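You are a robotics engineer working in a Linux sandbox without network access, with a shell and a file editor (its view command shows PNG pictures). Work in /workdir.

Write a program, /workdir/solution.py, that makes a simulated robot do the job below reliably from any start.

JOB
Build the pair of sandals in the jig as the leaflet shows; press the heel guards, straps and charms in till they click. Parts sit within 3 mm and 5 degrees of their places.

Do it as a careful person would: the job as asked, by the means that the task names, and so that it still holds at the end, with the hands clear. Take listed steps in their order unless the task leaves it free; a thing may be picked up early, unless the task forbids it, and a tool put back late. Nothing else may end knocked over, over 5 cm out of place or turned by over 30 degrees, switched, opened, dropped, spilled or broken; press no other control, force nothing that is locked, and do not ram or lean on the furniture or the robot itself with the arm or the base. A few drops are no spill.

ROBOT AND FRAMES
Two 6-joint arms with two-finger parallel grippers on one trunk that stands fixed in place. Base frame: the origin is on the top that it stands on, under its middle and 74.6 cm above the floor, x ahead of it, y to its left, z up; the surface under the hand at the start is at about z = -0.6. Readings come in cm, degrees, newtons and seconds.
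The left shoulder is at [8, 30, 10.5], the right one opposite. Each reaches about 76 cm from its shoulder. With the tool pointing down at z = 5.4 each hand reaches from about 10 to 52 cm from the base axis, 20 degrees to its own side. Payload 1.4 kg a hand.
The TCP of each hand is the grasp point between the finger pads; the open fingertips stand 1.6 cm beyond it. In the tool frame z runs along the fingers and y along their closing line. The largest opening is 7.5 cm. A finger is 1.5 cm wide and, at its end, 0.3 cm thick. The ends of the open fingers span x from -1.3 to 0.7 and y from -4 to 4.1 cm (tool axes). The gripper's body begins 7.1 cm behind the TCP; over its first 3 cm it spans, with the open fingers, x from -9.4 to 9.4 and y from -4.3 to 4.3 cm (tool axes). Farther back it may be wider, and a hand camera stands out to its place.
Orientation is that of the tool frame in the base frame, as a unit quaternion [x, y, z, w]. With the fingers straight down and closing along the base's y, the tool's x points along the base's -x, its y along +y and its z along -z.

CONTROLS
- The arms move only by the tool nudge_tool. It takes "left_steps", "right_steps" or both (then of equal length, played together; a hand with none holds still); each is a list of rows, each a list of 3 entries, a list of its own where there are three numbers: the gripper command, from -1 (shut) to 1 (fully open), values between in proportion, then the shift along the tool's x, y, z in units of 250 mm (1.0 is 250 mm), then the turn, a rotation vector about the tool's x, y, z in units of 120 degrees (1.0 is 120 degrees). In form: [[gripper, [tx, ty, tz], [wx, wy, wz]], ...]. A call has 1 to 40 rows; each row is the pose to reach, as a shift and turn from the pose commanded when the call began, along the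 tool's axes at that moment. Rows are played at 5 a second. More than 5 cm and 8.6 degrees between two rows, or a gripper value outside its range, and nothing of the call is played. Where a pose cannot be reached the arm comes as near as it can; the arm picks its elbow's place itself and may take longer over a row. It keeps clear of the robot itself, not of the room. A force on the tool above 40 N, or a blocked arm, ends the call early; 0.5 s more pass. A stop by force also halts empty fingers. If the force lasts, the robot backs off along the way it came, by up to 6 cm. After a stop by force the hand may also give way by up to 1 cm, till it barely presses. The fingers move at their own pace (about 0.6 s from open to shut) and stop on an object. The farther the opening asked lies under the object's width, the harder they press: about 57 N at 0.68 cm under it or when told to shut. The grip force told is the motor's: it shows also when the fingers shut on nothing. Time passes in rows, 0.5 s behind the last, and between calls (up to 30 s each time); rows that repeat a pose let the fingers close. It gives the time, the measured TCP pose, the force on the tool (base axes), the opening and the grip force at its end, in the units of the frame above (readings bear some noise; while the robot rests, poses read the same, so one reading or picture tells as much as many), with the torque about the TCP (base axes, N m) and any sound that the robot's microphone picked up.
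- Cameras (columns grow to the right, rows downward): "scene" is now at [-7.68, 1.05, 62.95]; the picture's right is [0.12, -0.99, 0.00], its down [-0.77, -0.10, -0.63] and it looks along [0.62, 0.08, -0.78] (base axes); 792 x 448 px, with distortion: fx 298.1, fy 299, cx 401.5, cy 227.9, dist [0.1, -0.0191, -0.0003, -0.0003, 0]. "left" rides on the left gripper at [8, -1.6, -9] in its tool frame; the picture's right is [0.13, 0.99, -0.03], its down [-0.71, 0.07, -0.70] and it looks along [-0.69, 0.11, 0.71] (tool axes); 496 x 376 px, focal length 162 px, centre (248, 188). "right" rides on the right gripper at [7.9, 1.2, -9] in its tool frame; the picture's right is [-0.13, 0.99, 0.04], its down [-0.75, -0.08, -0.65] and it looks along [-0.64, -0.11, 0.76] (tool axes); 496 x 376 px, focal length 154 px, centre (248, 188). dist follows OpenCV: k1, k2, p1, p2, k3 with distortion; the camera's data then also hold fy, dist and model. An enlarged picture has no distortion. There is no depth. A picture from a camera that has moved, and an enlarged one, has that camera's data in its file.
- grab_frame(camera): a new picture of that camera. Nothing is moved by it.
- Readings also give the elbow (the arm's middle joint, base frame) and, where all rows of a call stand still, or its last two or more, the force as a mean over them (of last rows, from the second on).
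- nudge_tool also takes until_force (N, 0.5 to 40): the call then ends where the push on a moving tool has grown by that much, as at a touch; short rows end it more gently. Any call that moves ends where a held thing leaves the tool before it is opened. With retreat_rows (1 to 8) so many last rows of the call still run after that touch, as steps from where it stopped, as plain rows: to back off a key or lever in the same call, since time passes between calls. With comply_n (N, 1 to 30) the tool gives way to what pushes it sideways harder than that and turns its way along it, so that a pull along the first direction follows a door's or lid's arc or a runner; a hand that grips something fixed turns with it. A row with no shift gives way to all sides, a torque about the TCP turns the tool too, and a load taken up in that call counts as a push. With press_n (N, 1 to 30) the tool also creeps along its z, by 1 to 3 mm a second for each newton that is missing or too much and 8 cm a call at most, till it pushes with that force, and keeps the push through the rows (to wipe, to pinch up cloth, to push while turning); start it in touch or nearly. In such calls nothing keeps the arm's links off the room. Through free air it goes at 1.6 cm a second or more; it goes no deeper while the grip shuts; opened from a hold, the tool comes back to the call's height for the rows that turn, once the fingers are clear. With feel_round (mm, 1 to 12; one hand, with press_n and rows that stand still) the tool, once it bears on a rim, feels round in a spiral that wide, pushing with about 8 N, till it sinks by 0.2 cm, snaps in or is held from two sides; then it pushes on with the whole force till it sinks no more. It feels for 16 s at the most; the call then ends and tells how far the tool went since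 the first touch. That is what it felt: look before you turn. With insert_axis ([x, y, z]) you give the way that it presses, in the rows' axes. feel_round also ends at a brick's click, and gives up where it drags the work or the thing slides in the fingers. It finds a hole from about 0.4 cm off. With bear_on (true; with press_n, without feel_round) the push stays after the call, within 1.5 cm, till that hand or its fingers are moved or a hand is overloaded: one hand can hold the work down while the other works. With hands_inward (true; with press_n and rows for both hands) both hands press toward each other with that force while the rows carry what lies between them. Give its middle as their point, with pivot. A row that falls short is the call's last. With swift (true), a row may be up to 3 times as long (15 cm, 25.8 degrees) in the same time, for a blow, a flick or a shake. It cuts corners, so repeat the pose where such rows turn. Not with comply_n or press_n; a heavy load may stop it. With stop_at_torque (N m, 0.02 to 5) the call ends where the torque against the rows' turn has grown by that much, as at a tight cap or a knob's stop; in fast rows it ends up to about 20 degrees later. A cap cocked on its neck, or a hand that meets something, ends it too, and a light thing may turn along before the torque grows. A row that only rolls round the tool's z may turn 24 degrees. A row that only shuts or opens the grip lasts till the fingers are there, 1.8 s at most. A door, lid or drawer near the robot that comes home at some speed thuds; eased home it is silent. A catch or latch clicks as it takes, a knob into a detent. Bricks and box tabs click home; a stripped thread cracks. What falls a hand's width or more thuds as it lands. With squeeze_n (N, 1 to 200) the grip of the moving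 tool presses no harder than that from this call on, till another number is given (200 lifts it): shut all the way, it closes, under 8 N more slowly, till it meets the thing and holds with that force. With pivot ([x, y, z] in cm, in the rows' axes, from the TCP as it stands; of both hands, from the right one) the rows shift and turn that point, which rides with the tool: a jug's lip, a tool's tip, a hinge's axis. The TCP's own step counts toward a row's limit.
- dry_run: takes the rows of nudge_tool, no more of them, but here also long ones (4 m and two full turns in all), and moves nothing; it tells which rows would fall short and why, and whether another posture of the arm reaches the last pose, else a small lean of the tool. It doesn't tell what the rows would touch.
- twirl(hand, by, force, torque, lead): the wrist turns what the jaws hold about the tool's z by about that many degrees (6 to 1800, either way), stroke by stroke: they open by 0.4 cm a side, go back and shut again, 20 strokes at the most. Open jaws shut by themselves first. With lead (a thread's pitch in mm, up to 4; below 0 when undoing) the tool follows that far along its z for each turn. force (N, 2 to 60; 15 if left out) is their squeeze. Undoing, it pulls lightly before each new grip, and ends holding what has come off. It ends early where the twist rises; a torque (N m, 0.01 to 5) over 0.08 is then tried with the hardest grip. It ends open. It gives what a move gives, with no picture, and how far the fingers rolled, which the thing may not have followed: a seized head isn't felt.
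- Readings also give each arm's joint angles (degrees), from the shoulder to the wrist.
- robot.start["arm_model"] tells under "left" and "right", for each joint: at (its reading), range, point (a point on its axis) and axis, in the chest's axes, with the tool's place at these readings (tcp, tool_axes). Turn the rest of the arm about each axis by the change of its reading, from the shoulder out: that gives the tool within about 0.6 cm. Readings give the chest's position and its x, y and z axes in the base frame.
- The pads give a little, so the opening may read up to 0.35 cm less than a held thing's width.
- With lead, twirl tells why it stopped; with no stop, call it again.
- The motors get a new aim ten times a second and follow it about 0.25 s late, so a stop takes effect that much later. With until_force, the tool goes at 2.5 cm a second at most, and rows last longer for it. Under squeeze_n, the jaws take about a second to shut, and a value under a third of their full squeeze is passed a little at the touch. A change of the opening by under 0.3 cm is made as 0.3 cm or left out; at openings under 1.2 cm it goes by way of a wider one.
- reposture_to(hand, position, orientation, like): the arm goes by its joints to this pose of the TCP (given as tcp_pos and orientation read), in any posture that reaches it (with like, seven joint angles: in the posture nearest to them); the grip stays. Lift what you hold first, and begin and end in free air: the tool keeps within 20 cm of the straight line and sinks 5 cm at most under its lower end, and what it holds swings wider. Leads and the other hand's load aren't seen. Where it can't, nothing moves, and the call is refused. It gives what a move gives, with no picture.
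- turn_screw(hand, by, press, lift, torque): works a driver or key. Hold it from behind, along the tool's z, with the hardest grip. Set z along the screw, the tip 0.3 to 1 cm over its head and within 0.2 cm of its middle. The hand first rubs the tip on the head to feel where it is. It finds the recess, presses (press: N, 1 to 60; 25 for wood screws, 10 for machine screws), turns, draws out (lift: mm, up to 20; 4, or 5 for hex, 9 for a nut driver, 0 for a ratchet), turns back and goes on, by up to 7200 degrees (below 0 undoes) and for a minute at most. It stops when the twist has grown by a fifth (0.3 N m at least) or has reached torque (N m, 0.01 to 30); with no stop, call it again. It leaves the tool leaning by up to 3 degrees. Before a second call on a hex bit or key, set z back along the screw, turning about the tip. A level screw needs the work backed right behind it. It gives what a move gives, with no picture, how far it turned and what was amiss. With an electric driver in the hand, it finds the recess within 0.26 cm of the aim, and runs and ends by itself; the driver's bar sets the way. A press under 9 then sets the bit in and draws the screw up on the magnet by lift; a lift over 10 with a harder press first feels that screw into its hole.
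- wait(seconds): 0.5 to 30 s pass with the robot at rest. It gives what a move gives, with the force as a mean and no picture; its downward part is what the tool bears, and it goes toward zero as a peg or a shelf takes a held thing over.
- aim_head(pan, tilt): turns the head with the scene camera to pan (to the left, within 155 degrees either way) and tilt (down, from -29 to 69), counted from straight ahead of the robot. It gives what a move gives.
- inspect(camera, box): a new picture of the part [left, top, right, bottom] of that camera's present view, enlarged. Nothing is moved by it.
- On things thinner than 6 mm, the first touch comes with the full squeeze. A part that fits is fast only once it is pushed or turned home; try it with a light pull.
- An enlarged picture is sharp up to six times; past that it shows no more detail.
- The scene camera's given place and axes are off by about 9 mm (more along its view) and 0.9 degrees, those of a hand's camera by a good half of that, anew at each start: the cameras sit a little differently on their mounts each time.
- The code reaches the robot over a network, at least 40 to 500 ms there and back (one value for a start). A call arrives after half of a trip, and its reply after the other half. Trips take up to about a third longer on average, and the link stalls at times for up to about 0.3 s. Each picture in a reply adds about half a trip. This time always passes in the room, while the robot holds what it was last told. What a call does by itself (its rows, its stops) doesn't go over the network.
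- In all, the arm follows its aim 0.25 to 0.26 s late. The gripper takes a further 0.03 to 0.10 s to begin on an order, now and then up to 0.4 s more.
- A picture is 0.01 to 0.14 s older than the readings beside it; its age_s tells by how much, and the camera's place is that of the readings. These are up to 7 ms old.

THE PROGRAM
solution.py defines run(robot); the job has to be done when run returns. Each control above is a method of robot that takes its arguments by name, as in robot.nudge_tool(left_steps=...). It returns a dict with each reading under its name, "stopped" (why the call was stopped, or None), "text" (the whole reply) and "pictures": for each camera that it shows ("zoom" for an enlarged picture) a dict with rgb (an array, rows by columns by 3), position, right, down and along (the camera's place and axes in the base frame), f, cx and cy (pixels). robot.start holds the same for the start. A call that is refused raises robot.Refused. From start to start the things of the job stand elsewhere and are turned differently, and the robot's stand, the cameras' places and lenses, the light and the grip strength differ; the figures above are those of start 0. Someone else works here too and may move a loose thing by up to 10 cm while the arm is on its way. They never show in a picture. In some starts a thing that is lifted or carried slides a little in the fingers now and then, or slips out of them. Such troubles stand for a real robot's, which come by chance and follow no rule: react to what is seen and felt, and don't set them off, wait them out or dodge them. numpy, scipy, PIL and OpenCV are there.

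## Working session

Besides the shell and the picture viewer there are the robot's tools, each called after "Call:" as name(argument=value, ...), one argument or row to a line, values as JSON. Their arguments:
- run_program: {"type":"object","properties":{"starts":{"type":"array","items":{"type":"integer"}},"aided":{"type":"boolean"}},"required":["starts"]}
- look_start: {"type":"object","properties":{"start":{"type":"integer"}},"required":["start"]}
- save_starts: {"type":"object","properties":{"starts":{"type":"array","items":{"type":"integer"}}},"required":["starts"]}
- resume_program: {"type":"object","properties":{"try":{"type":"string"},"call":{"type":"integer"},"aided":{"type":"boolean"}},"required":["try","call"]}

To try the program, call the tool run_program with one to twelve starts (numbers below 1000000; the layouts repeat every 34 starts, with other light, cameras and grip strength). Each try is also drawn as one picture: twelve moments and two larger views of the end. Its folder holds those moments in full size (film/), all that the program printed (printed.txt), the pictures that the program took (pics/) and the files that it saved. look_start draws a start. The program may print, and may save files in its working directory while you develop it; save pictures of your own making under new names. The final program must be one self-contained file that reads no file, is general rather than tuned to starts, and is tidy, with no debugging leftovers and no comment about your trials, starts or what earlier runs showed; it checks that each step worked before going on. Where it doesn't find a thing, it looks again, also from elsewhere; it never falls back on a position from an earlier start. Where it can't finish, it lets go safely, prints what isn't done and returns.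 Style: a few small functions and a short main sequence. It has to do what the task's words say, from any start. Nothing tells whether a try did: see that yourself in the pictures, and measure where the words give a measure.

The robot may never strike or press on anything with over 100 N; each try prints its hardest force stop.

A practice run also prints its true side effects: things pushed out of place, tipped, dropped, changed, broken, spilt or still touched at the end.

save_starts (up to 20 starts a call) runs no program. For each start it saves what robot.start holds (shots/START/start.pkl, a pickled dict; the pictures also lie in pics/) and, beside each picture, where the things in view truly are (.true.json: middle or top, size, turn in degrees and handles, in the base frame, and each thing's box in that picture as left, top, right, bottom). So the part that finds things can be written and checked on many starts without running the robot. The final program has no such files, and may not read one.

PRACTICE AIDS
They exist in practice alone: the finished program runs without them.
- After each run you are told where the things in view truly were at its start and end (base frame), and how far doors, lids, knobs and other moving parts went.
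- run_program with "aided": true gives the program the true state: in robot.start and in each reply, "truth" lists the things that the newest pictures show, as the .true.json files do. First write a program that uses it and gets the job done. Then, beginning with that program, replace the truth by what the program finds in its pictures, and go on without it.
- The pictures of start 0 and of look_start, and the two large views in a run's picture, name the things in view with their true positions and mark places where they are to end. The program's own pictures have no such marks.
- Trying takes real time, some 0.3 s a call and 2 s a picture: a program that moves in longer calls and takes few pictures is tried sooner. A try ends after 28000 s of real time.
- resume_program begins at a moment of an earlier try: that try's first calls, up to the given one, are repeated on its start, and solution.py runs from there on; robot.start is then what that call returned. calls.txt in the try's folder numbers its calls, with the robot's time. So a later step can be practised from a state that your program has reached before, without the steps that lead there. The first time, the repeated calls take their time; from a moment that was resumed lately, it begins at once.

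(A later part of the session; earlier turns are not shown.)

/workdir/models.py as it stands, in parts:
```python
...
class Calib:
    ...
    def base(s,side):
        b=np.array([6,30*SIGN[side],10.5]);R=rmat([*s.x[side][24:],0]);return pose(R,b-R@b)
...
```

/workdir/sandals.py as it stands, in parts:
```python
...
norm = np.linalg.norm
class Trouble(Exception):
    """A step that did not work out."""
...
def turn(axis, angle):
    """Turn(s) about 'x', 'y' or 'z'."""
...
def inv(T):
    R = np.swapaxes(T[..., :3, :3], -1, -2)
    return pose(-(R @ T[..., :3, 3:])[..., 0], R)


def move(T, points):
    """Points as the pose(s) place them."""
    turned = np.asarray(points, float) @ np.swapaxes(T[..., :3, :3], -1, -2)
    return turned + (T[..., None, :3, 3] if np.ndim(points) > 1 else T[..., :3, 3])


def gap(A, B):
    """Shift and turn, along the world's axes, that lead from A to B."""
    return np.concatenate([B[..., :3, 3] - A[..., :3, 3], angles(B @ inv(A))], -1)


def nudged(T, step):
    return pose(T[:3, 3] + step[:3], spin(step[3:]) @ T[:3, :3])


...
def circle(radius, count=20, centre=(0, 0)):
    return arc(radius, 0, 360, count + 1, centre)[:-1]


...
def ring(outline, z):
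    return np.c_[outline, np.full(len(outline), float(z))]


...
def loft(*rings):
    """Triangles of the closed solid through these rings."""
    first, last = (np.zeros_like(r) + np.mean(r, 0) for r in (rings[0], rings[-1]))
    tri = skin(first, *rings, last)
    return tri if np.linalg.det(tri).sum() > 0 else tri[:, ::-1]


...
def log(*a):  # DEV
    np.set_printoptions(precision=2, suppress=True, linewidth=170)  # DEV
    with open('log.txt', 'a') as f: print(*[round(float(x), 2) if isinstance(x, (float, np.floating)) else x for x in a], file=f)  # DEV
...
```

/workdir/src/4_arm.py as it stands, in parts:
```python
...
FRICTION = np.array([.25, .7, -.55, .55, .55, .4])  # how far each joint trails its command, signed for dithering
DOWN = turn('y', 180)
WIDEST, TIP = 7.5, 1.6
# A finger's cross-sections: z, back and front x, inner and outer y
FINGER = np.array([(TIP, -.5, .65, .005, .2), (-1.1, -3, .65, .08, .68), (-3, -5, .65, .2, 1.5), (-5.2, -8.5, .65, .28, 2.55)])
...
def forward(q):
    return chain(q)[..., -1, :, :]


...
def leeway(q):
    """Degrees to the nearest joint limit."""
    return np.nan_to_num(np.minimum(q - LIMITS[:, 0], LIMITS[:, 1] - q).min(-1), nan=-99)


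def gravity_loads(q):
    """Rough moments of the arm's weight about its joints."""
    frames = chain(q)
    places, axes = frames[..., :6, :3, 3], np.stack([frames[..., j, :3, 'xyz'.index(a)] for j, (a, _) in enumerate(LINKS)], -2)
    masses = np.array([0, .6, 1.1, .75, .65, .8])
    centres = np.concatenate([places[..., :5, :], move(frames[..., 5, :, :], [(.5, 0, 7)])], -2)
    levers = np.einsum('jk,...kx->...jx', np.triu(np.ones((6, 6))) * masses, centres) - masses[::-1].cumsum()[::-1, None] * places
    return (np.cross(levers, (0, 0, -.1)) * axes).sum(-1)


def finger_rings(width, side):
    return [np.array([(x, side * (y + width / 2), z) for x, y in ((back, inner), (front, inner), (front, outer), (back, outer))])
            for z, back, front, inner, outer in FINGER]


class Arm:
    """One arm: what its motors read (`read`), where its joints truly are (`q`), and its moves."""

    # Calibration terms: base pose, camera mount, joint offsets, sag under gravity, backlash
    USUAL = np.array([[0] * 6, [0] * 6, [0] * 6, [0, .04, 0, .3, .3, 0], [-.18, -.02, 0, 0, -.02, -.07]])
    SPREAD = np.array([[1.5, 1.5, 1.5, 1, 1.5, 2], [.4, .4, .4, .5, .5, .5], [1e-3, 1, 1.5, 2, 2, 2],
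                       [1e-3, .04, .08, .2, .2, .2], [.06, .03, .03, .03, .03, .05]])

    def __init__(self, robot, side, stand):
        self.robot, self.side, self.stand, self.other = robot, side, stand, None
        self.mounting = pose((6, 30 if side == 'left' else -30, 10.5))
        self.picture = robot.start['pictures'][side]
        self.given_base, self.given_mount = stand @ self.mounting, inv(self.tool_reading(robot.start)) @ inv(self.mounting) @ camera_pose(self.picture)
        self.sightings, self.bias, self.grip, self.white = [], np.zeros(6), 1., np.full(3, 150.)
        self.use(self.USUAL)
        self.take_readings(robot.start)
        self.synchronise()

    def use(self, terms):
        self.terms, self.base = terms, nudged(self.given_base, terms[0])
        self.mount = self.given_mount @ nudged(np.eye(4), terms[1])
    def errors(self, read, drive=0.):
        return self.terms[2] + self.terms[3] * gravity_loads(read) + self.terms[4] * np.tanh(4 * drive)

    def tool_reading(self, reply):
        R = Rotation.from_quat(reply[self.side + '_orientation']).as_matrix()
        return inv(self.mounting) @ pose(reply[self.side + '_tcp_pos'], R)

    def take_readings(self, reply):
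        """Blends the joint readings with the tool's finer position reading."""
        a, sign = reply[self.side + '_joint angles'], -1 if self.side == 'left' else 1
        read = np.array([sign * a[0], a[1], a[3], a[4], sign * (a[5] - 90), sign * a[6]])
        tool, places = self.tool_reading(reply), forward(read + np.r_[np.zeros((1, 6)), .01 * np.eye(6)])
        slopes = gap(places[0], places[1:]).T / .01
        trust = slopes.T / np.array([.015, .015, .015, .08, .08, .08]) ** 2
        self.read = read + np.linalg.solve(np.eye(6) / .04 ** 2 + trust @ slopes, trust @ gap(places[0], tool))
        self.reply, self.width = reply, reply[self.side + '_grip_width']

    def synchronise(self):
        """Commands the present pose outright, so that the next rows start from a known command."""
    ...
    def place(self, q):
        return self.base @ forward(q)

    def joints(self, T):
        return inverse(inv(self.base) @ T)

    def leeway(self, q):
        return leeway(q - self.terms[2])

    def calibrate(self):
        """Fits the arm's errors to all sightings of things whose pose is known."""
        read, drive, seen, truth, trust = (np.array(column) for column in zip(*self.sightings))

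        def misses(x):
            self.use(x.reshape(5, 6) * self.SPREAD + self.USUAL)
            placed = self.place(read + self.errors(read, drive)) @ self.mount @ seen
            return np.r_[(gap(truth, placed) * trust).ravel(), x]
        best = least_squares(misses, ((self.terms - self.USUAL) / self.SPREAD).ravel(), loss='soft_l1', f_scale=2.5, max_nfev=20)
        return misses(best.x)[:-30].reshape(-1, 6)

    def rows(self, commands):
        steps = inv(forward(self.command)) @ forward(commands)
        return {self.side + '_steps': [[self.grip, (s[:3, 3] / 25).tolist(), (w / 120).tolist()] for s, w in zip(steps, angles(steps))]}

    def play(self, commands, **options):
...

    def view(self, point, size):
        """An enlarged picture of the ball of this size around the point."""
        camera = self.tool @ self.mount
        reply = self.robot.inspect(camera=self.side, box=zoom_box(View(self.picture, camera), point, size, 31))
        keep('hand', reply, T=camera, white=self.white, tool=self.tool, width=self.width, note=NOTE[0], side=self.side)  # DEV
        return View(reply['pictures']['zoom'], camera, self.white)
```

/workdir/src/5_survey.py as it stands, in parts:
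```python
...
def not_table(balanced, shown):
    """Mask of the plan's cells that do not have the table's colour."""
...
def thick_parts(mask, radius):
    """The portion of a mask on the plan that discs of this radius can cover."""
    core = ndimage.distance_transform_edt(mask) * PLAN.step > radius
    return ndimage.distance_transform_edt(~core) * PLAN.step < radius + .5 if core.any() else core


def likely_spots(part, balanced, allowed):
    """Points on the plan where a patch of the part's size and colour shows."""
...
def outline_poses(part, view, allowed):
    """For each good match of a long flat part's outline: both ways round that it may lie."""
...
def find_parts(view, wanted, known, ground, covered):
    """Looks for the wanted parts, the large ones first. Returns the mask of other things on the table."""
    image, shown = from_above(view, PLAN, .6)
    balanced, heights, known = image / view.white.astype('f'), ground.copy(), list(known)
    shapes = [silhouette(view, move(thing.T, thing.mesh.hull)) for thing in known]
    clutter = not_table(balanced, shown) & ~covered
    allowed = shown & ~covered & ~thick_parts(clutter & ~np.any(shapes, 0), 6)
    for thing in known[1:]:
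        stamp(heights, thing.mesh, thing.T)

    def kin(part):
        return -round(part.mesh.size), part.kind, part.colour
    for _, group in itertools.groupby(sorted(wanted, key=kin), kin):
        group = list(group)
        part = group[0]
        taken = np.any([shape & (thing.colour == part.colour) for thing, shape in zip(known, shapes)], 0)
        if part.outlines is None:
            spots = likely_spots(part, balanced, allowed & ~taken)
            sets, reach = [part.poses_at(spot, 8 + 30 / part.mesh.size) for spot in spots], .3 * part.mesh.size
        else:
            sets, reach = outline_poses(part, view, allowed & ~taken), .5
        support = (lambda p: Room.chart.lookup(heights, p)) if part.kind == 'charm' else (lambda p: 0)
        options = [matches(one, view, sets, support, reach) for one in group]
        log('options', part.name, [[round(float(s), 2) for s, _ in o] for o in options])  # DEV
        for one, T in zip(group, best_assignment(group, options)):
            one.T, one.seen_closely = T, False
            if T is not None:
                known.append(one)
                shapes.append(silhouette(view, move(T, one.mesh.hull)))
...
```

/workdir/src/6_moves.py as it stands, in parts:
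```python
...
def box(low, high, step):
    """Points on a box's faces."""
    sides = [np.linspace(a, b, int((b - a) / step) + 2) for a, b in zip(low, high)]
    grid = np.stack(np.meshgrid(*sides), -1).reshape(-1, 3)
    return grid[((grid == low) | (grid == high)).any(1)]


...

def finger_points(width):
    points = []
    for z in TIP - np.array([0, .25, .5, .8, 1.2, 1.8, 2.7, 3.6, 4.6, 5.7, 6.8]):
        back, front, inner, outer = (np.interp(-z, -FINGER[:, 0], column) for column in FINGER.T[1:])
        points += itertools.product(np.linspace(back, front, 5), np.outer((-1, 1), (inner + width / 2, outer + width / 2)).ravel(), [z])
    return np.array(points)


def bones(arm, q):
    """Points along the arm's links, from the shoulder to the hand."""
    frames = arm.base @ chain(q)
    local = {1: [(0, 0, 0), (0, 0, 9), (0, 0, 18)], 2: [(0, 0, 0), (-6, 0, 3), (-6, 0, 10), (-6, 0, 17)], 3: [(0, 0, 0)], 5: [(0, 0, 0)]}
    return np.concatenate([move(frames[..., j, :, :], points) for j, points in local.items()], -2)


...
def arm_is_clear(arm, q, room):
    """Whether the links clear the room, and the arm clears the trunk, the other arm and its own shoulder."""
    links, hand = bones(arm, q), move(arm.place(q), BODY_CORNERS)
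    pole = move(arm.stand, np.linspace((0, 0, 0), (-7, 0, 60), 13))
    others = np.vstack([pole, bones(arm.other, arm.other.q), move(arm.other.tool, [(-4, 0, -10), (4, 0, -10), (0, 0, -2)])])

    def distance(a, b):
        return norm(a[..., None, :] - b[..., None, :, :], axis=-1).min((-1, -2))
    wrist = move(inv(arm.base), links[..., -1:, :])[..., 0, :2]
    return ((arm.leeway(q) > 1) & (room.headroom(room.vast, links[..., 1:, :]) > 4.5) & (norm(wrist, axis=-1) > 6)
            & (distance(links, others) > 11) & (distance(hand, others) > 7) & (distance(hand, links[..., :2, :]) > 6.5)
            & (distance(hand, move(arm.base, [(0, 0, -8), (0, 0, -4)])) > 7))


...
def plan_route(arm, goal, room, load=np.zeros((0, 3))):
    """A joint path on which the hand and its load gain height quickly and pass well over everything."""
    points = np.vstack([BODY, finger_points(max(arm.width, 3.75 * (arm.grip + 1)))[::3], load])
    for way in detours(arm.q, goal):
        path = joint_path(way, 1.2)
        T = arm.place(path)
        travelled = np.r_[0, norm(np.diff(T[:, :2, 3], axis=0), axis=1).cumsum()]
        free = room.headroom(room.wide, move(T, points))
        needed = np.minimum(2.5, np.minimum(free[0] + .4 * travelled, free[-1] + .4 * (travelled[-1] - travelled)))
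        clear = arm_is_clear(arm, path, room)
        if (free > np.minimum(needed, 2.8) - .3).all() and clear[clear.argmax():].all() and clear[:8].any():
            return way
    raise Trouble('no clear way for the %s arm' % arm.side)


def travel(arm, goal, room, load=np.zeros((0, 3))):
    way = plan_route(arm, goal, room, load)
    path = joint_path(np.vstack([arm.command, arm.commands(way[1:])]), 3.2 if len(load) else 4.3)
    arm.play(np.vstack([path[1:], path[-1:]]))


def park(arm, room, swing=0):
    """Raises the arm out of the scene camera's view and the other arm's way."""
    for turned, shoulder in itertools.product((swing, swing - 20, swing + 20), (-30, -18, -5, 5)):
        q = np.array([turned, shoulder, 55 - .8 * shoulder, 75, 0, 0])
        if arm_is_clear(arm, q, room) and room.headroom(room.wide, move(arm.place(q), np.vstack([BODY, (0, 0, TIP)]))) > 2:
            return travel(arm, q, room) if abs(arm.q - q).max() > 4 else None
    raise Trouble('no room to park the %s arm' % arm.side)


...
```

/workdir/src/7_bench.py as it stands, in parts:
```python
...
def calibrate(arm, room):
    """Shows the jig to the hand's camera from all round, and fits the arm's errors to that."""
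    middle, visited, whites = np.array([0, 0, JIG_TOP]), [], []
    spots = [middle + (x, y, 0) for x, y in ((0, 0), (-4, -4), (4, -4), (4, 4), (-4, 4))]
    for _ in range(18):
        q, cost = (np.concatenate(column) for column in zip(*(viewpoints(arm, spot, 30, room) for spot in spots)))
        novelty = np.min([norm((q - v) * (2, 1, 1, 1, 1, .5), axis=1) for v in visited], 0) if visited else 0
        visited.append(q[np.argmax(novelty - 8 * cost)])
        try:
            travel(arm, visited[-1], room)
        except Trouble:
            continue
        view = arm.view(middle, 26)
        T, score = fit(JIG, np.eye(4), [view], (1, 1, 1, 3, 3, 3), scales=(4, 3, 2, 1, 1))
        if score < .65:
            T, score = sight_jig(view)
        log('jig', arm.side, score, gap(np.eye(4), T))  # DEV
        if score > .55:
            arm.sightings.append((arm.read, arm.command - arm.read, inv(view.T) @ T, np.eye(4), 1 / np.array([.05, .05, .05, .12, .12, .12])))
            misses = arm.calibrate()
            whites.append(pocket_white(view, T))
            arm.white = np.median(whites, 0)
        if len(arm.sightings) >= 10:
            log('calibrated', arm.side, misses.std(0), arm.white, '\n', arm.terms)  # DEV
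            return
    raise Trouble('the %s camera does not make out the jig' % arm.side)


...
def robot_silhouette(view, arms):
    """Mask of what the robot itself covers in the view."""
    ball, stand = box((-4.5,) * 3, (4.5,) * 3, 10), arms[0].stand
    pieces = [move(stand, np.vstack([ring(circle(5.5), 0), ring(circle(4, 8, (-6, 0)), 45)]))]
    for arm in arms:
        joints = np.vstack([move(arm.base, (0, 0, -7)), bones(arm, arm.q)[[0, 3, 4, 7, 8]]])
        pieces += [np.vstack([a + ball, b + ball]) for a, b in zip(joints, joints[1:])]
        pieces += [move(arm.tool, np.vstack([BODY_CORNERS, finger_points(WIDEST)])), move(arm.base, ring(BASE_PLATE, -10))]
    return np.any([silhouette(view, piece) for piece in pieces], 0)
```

```bash
cd /workdir; python3 - <<'E'
import re
def sub(f,a,b,n=1):
    s=open(f).read();assert a in s,(f,a);open(f,'w').write(s.replace(a,b) if n==0 else s.replace(a,b,n))
# ---- arm additions
sub('src/4_arm.py',"DOWN = turn('y', 180)\n","STIFFNESS = np.array([2.44, 2.44, 2.44, .305, .305, .305])  # N cm per square degree\n")
sub('src/4_arm.py',"def gravity_loads(q):",'''def jacobian(q):
    """How the tool shifts and turns with each joint."""
    places = forward(q + np.r_[np.zeros((1, 6)), .01 * np.eye(6)])
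    return gap(places[0], places[1:]).T / .01


def gravity_loads(q):''')
sub('src/4_arm.py','''        tool, places = self.tool_reading(reply), forward(read + np.r_[np.zeros((1, 6)), .01 * np.eye(6)])
        slopes = gap(places[0], places[1:]).T / .01
''','''        slopes, miss = jacobian(read), gap(forward(read), self.tool_reading(reply))
''')
sub('src/4_arm.py',"trust @ gap(places[0], tool))","trust @ miss)")
sub('src/4_arm.py',"class Arm:",'''def finger_triangles(width):
    return np.vstack([loft(*finger_rings(width, side)) for side in (-1, 1)])


def finger_points(width):
    """Points on both fingers, for one opening or many."""
    points = []
    for z in TIP - np.array([0, .25, .5, .8, 1.2, 1.8, 2.7, 3.6, 4.6, 5.7, 6.8]):
        back, front, inner, outer = (np.interp(-z, -FINGER[:, 0], column) for column in FINGER.T[1:])
        points += itertools.product(np.linspace(back, front, 5), (-outer, -inner, inner, outer), [z])
    return points + np.sign(points) * (0, .5, 0) * np.asarray(width)[..., None, None]


class Arm:''')
s=open('src/6_moves.py').read();a=s.index('def finger_points');b=s.index('def bones');open('src/6_moves.py','w').write(s[:a]+s[b:])
sub('src/4_arm.py',"self.sightings, self.bias, self.grip, self.white = [], np.zeros(6), 1., np.full(3, 150.)","self.sightings, self.touches, self.bias, self.opening, self.white = [], [], np.zeros(6), WIDEST, np.full(3, 150.)")
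sub('src/4_arm.py',"        self.synchronise()\n\n    def use","        self.synchronise()\n        self.home = self.q\n\n    def use")
sub('src/4_arm.py','''"""Fits the arm's errors to all sightings of things whose pose is known."""''','''"""Fits the arm's errors to all sightings of the jig and to the heights that the fingertips touched."""''')
sub('src/4_arm.py',"read, drive, seen, truth, trust = (np","read, drive, seen = (np")
sub('src/4_arm.py',"            return np.r_[(gap(truth, placed) * trust).ravel(), x]",'''            felt = [move(self.place(at + self.errors(at)), finger_points(0))[:, 2].min() - height for at, height in self.touches]
            return np.r_[(gap(np.eye(4), placed) / [.05, .05, .05, .12, .12, .12]).ravel(), np.array(felt) / .015, x]''')
sub('src/4_arm.py',"        return misses(best.x)[:-30].reshape(-1, 6)","        misses(best.x)\n        return best.fun[:6 * len(read)].reshape(-1, 6)  # DEV")
sub('src/4_arm.py',"[[self.grip, (s","[[self.opening / 3.75 - 1, (s")
sub('src/4_arm.py',"    def view(self, point, size):",'''    def shake(self, path, strengths, extra=0., **options):
        """Follows the tool poses while all joints shake, by so many times their friction, and then stands still."""
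        q = self.joints(path)
        if self.leeway(q).min() < 0:
            raise Trouble('the %s arm cannot reach there' % self.side)
        commands = self.commands(q) + extra
        shakes = np.outer(strengths * (-1) ** np.arange(len(path)), FRICTION)
        self.play(np.vstack([commands + shakes, commands[-1:]]), **options)

    def glide(self, goal, settle=0, stride=.8):
        """Moves the tool straight to the goal; a fading shake of `settle` rows more takes out the joints' friction."""
        start = self.tool
        step = gap(start, goal)
        count = int(max(norm(step[:3]), norm(step[3:]) / 3) / stride) + 2
        shares = np.r_[np.linspace(0, 1, count + 1)[1:], np.ones(settle)]
        self.shake(np.array([nudged(start, share * step) for share in shares]), np.r_[np.full(count, 2.5), np.linspace(2.8, 1, settle)])

    def settle(self, goal, tolerance, points=((0, 0, TIP),)):
        """Glides to the goal till these points of the tool lie within the tolerance of their places."""
        for _ in range(4):
            self.glide(goal, 10)
            self.bias += .25 * (self.joints(goal) - self.q).clip(-.4, .4)
            miss = norm(move(self.tool, points) - move(goal, points), axis=1).max()
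            log('  settle', miss, gap(goal, self.tool))  # DEV
            if miss < tolerance:
                break
        return miss

    def push(self, T, point, forces):
        """Presses a point that rides with the tool straight down, with these forces one after the other."""
        force = self.base[2, :3] * -1
        lever = self.base[:3, :3].T @ (point - T[:3, 3])
        give = jacobian(self.joints(T)).T @ np.r_[force, np.radians(np.cross(lever, force))] / STIFFNESS
        self.shake(np.array([T] * len(forces)), np.full(len(forces), 2.), np.outer(forces, give))

    def grip(self, opening, squeeze=200):
        self.opening = np.clip(opening, 0, WIDEST)
        self.play([self.command] * 3, squeeze_n=squeeze)

    def view(self, point, size):''')
sub('src/6_moves.py',"finger_points(max(arm.width, 3.75 * (arm.grip + 1)))[::3]","finger_points(max(arm.width, arm.opening))[::3]")
sub('src/6_moves.py',"bones(arm.other, arm.other.q), move(arm.other.tool, [","bones(arm.other, arm.other.home), move(arm.other.place(arm.other.home), [")
sub('src/6_moves.py',"            return travel(arm, q, room) if abs(arm.q - q).max() > 4 else None","            arm.home = q\n            return travel(arm, q, room) if abs(arm.q - q).max() > 5 else None")
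sub('src/7_bench.py',"arm.sightings.append((arm.read, arm.command - arm.read, inv(view.T) @ T, np.eye(4), 1 / np.array([.05, .05, .05, .12, .12, .12])))\n            misses = arm.calibrate()","arm.sightings.append((arm.read, arm.command - arm.read, inv(view.T) @ T))\n            arm.calibrate()")
sub('src/7_bench.py',"misses.std(0), arm.white, '\\n', arm.terms)","arm.calibrate().std(0), arm.white)")
# ---- survey
sub('src/5_survey.py',"    allowed = shown & ~covered & ~thick_parts(clutter & ~np.any(shapes, 0), 6)\n","    allowed = shown & ~thick_parts(clutter & ~np.any(shapes, 0), 6)\n")
sub('src/5_survey.py',"    clutter = not_table(balanced, shown) & ~covered\n","    clutter = not_table(balanced, shown) & ~covered\n")
sub('src/5_survey.py',"spots = likely_spots(part, balanced, allowed & ~taken)","spots = likely_spots(part, balanced, allowed & ~taken & ~(covered & (part.colour in ('white', 'dark'))))")
sub('src/5_survey.py',"sets, reach = outline_poses(part, view, allowed & ~taken), .5","sets, reach = outline_poses(part, view, allowed & ~taken & ~shapes[0]), .5")
sub('src/7_bench.py',"box((-4.5,) * 3, (4.5,) * 3, 10)","box((-3.2,) * 3, (3.2,) * 3, 10)")
sub('src/7_bench.py',"ring(circle(4, 8, (-6, 0)), 45)","ring(circle(2.5, 8, (-8, 0)), 35)")
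E
grep -n "def fake_arms" -A4 dev.py; ./build.sh; (python3 t22.py 0 6 > o1 &  python3 t22.py 6 12 > o2; wait); cat o1 o2; python3 mont.py 3 440 1 runs/018_start{1,3,5,7,12,13}/found.png
```

```text
32:def fake_arms(n,stand,qs=None):
33-    r=FakeRobot(n);arms=[Arm(r,s,stand) for s in('left','right')];arms[0].other,arms[1].other=arms[::-1]
34-    for a,q in zip(arms,qs or [np.array([0,-30,79,75,0,0.])]*2):a.read=a.command=np.array(q)
35-    return arms
t1 12s ['white cloud charm NONE'] [('left', [[0.82, 0.78], [0.76, 0.83]]), ('cloud', [[]])]
t3 10s [] [('left', [[0.88, 0.86], [0.83, 0.88]]), ('cloud', [[0.77, 0.45, 0.45]])]
t5 10s [] [('left', [[0.64, 0.49], [0.59, 0.59]]), ('cloud', [[0.45, 0.41]])]
t7 12s [] [('left', [[0.7, 0.67], [0.76, 0.64]]), ('cloud', [[0.58]])]
12 12s [] [('left', [[0.88, 0.74], [0.82, 0.8]]), ('cloud', [[0.51]])]
13 11s ['teal heel guard NONE', 'white cloud charm ERR81'] [('left', [[0.76, 0.9], [0.8, 0.83]]), ('cloud', [[0.43]])]
17 12s [] [('left', [[0.53, 0.55], [0.46, 0.63]]), ('cloud', [[0.69]])]
18 12s [] [('left', [[0.58, 0.52], [0.51, 0.57]]), ('cloud', [[0.67, 0.45]])]
20 10s [] [('left', [[0.77, 0.71], [0.74, 0.74]]), ('cloud', [[0.66]])]
24 11s ['white cloud charm ERR45'] [('left', [[0.77, 0.86], [0.82, 0.79]]), ('cloud', [[0.48]])]
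27 11s ['white cloud charm NONE'] [('left', [[0.91, 0.62], [0.87, 0.68]]), ('cloud', [[]])]
28 11s ['orange heel guard ERR3', 'white cloud charm ERR46'] [('left', [[0.92, 0.73], [0.86, 0.84]]), ('cloud', [[0.42]])]
```

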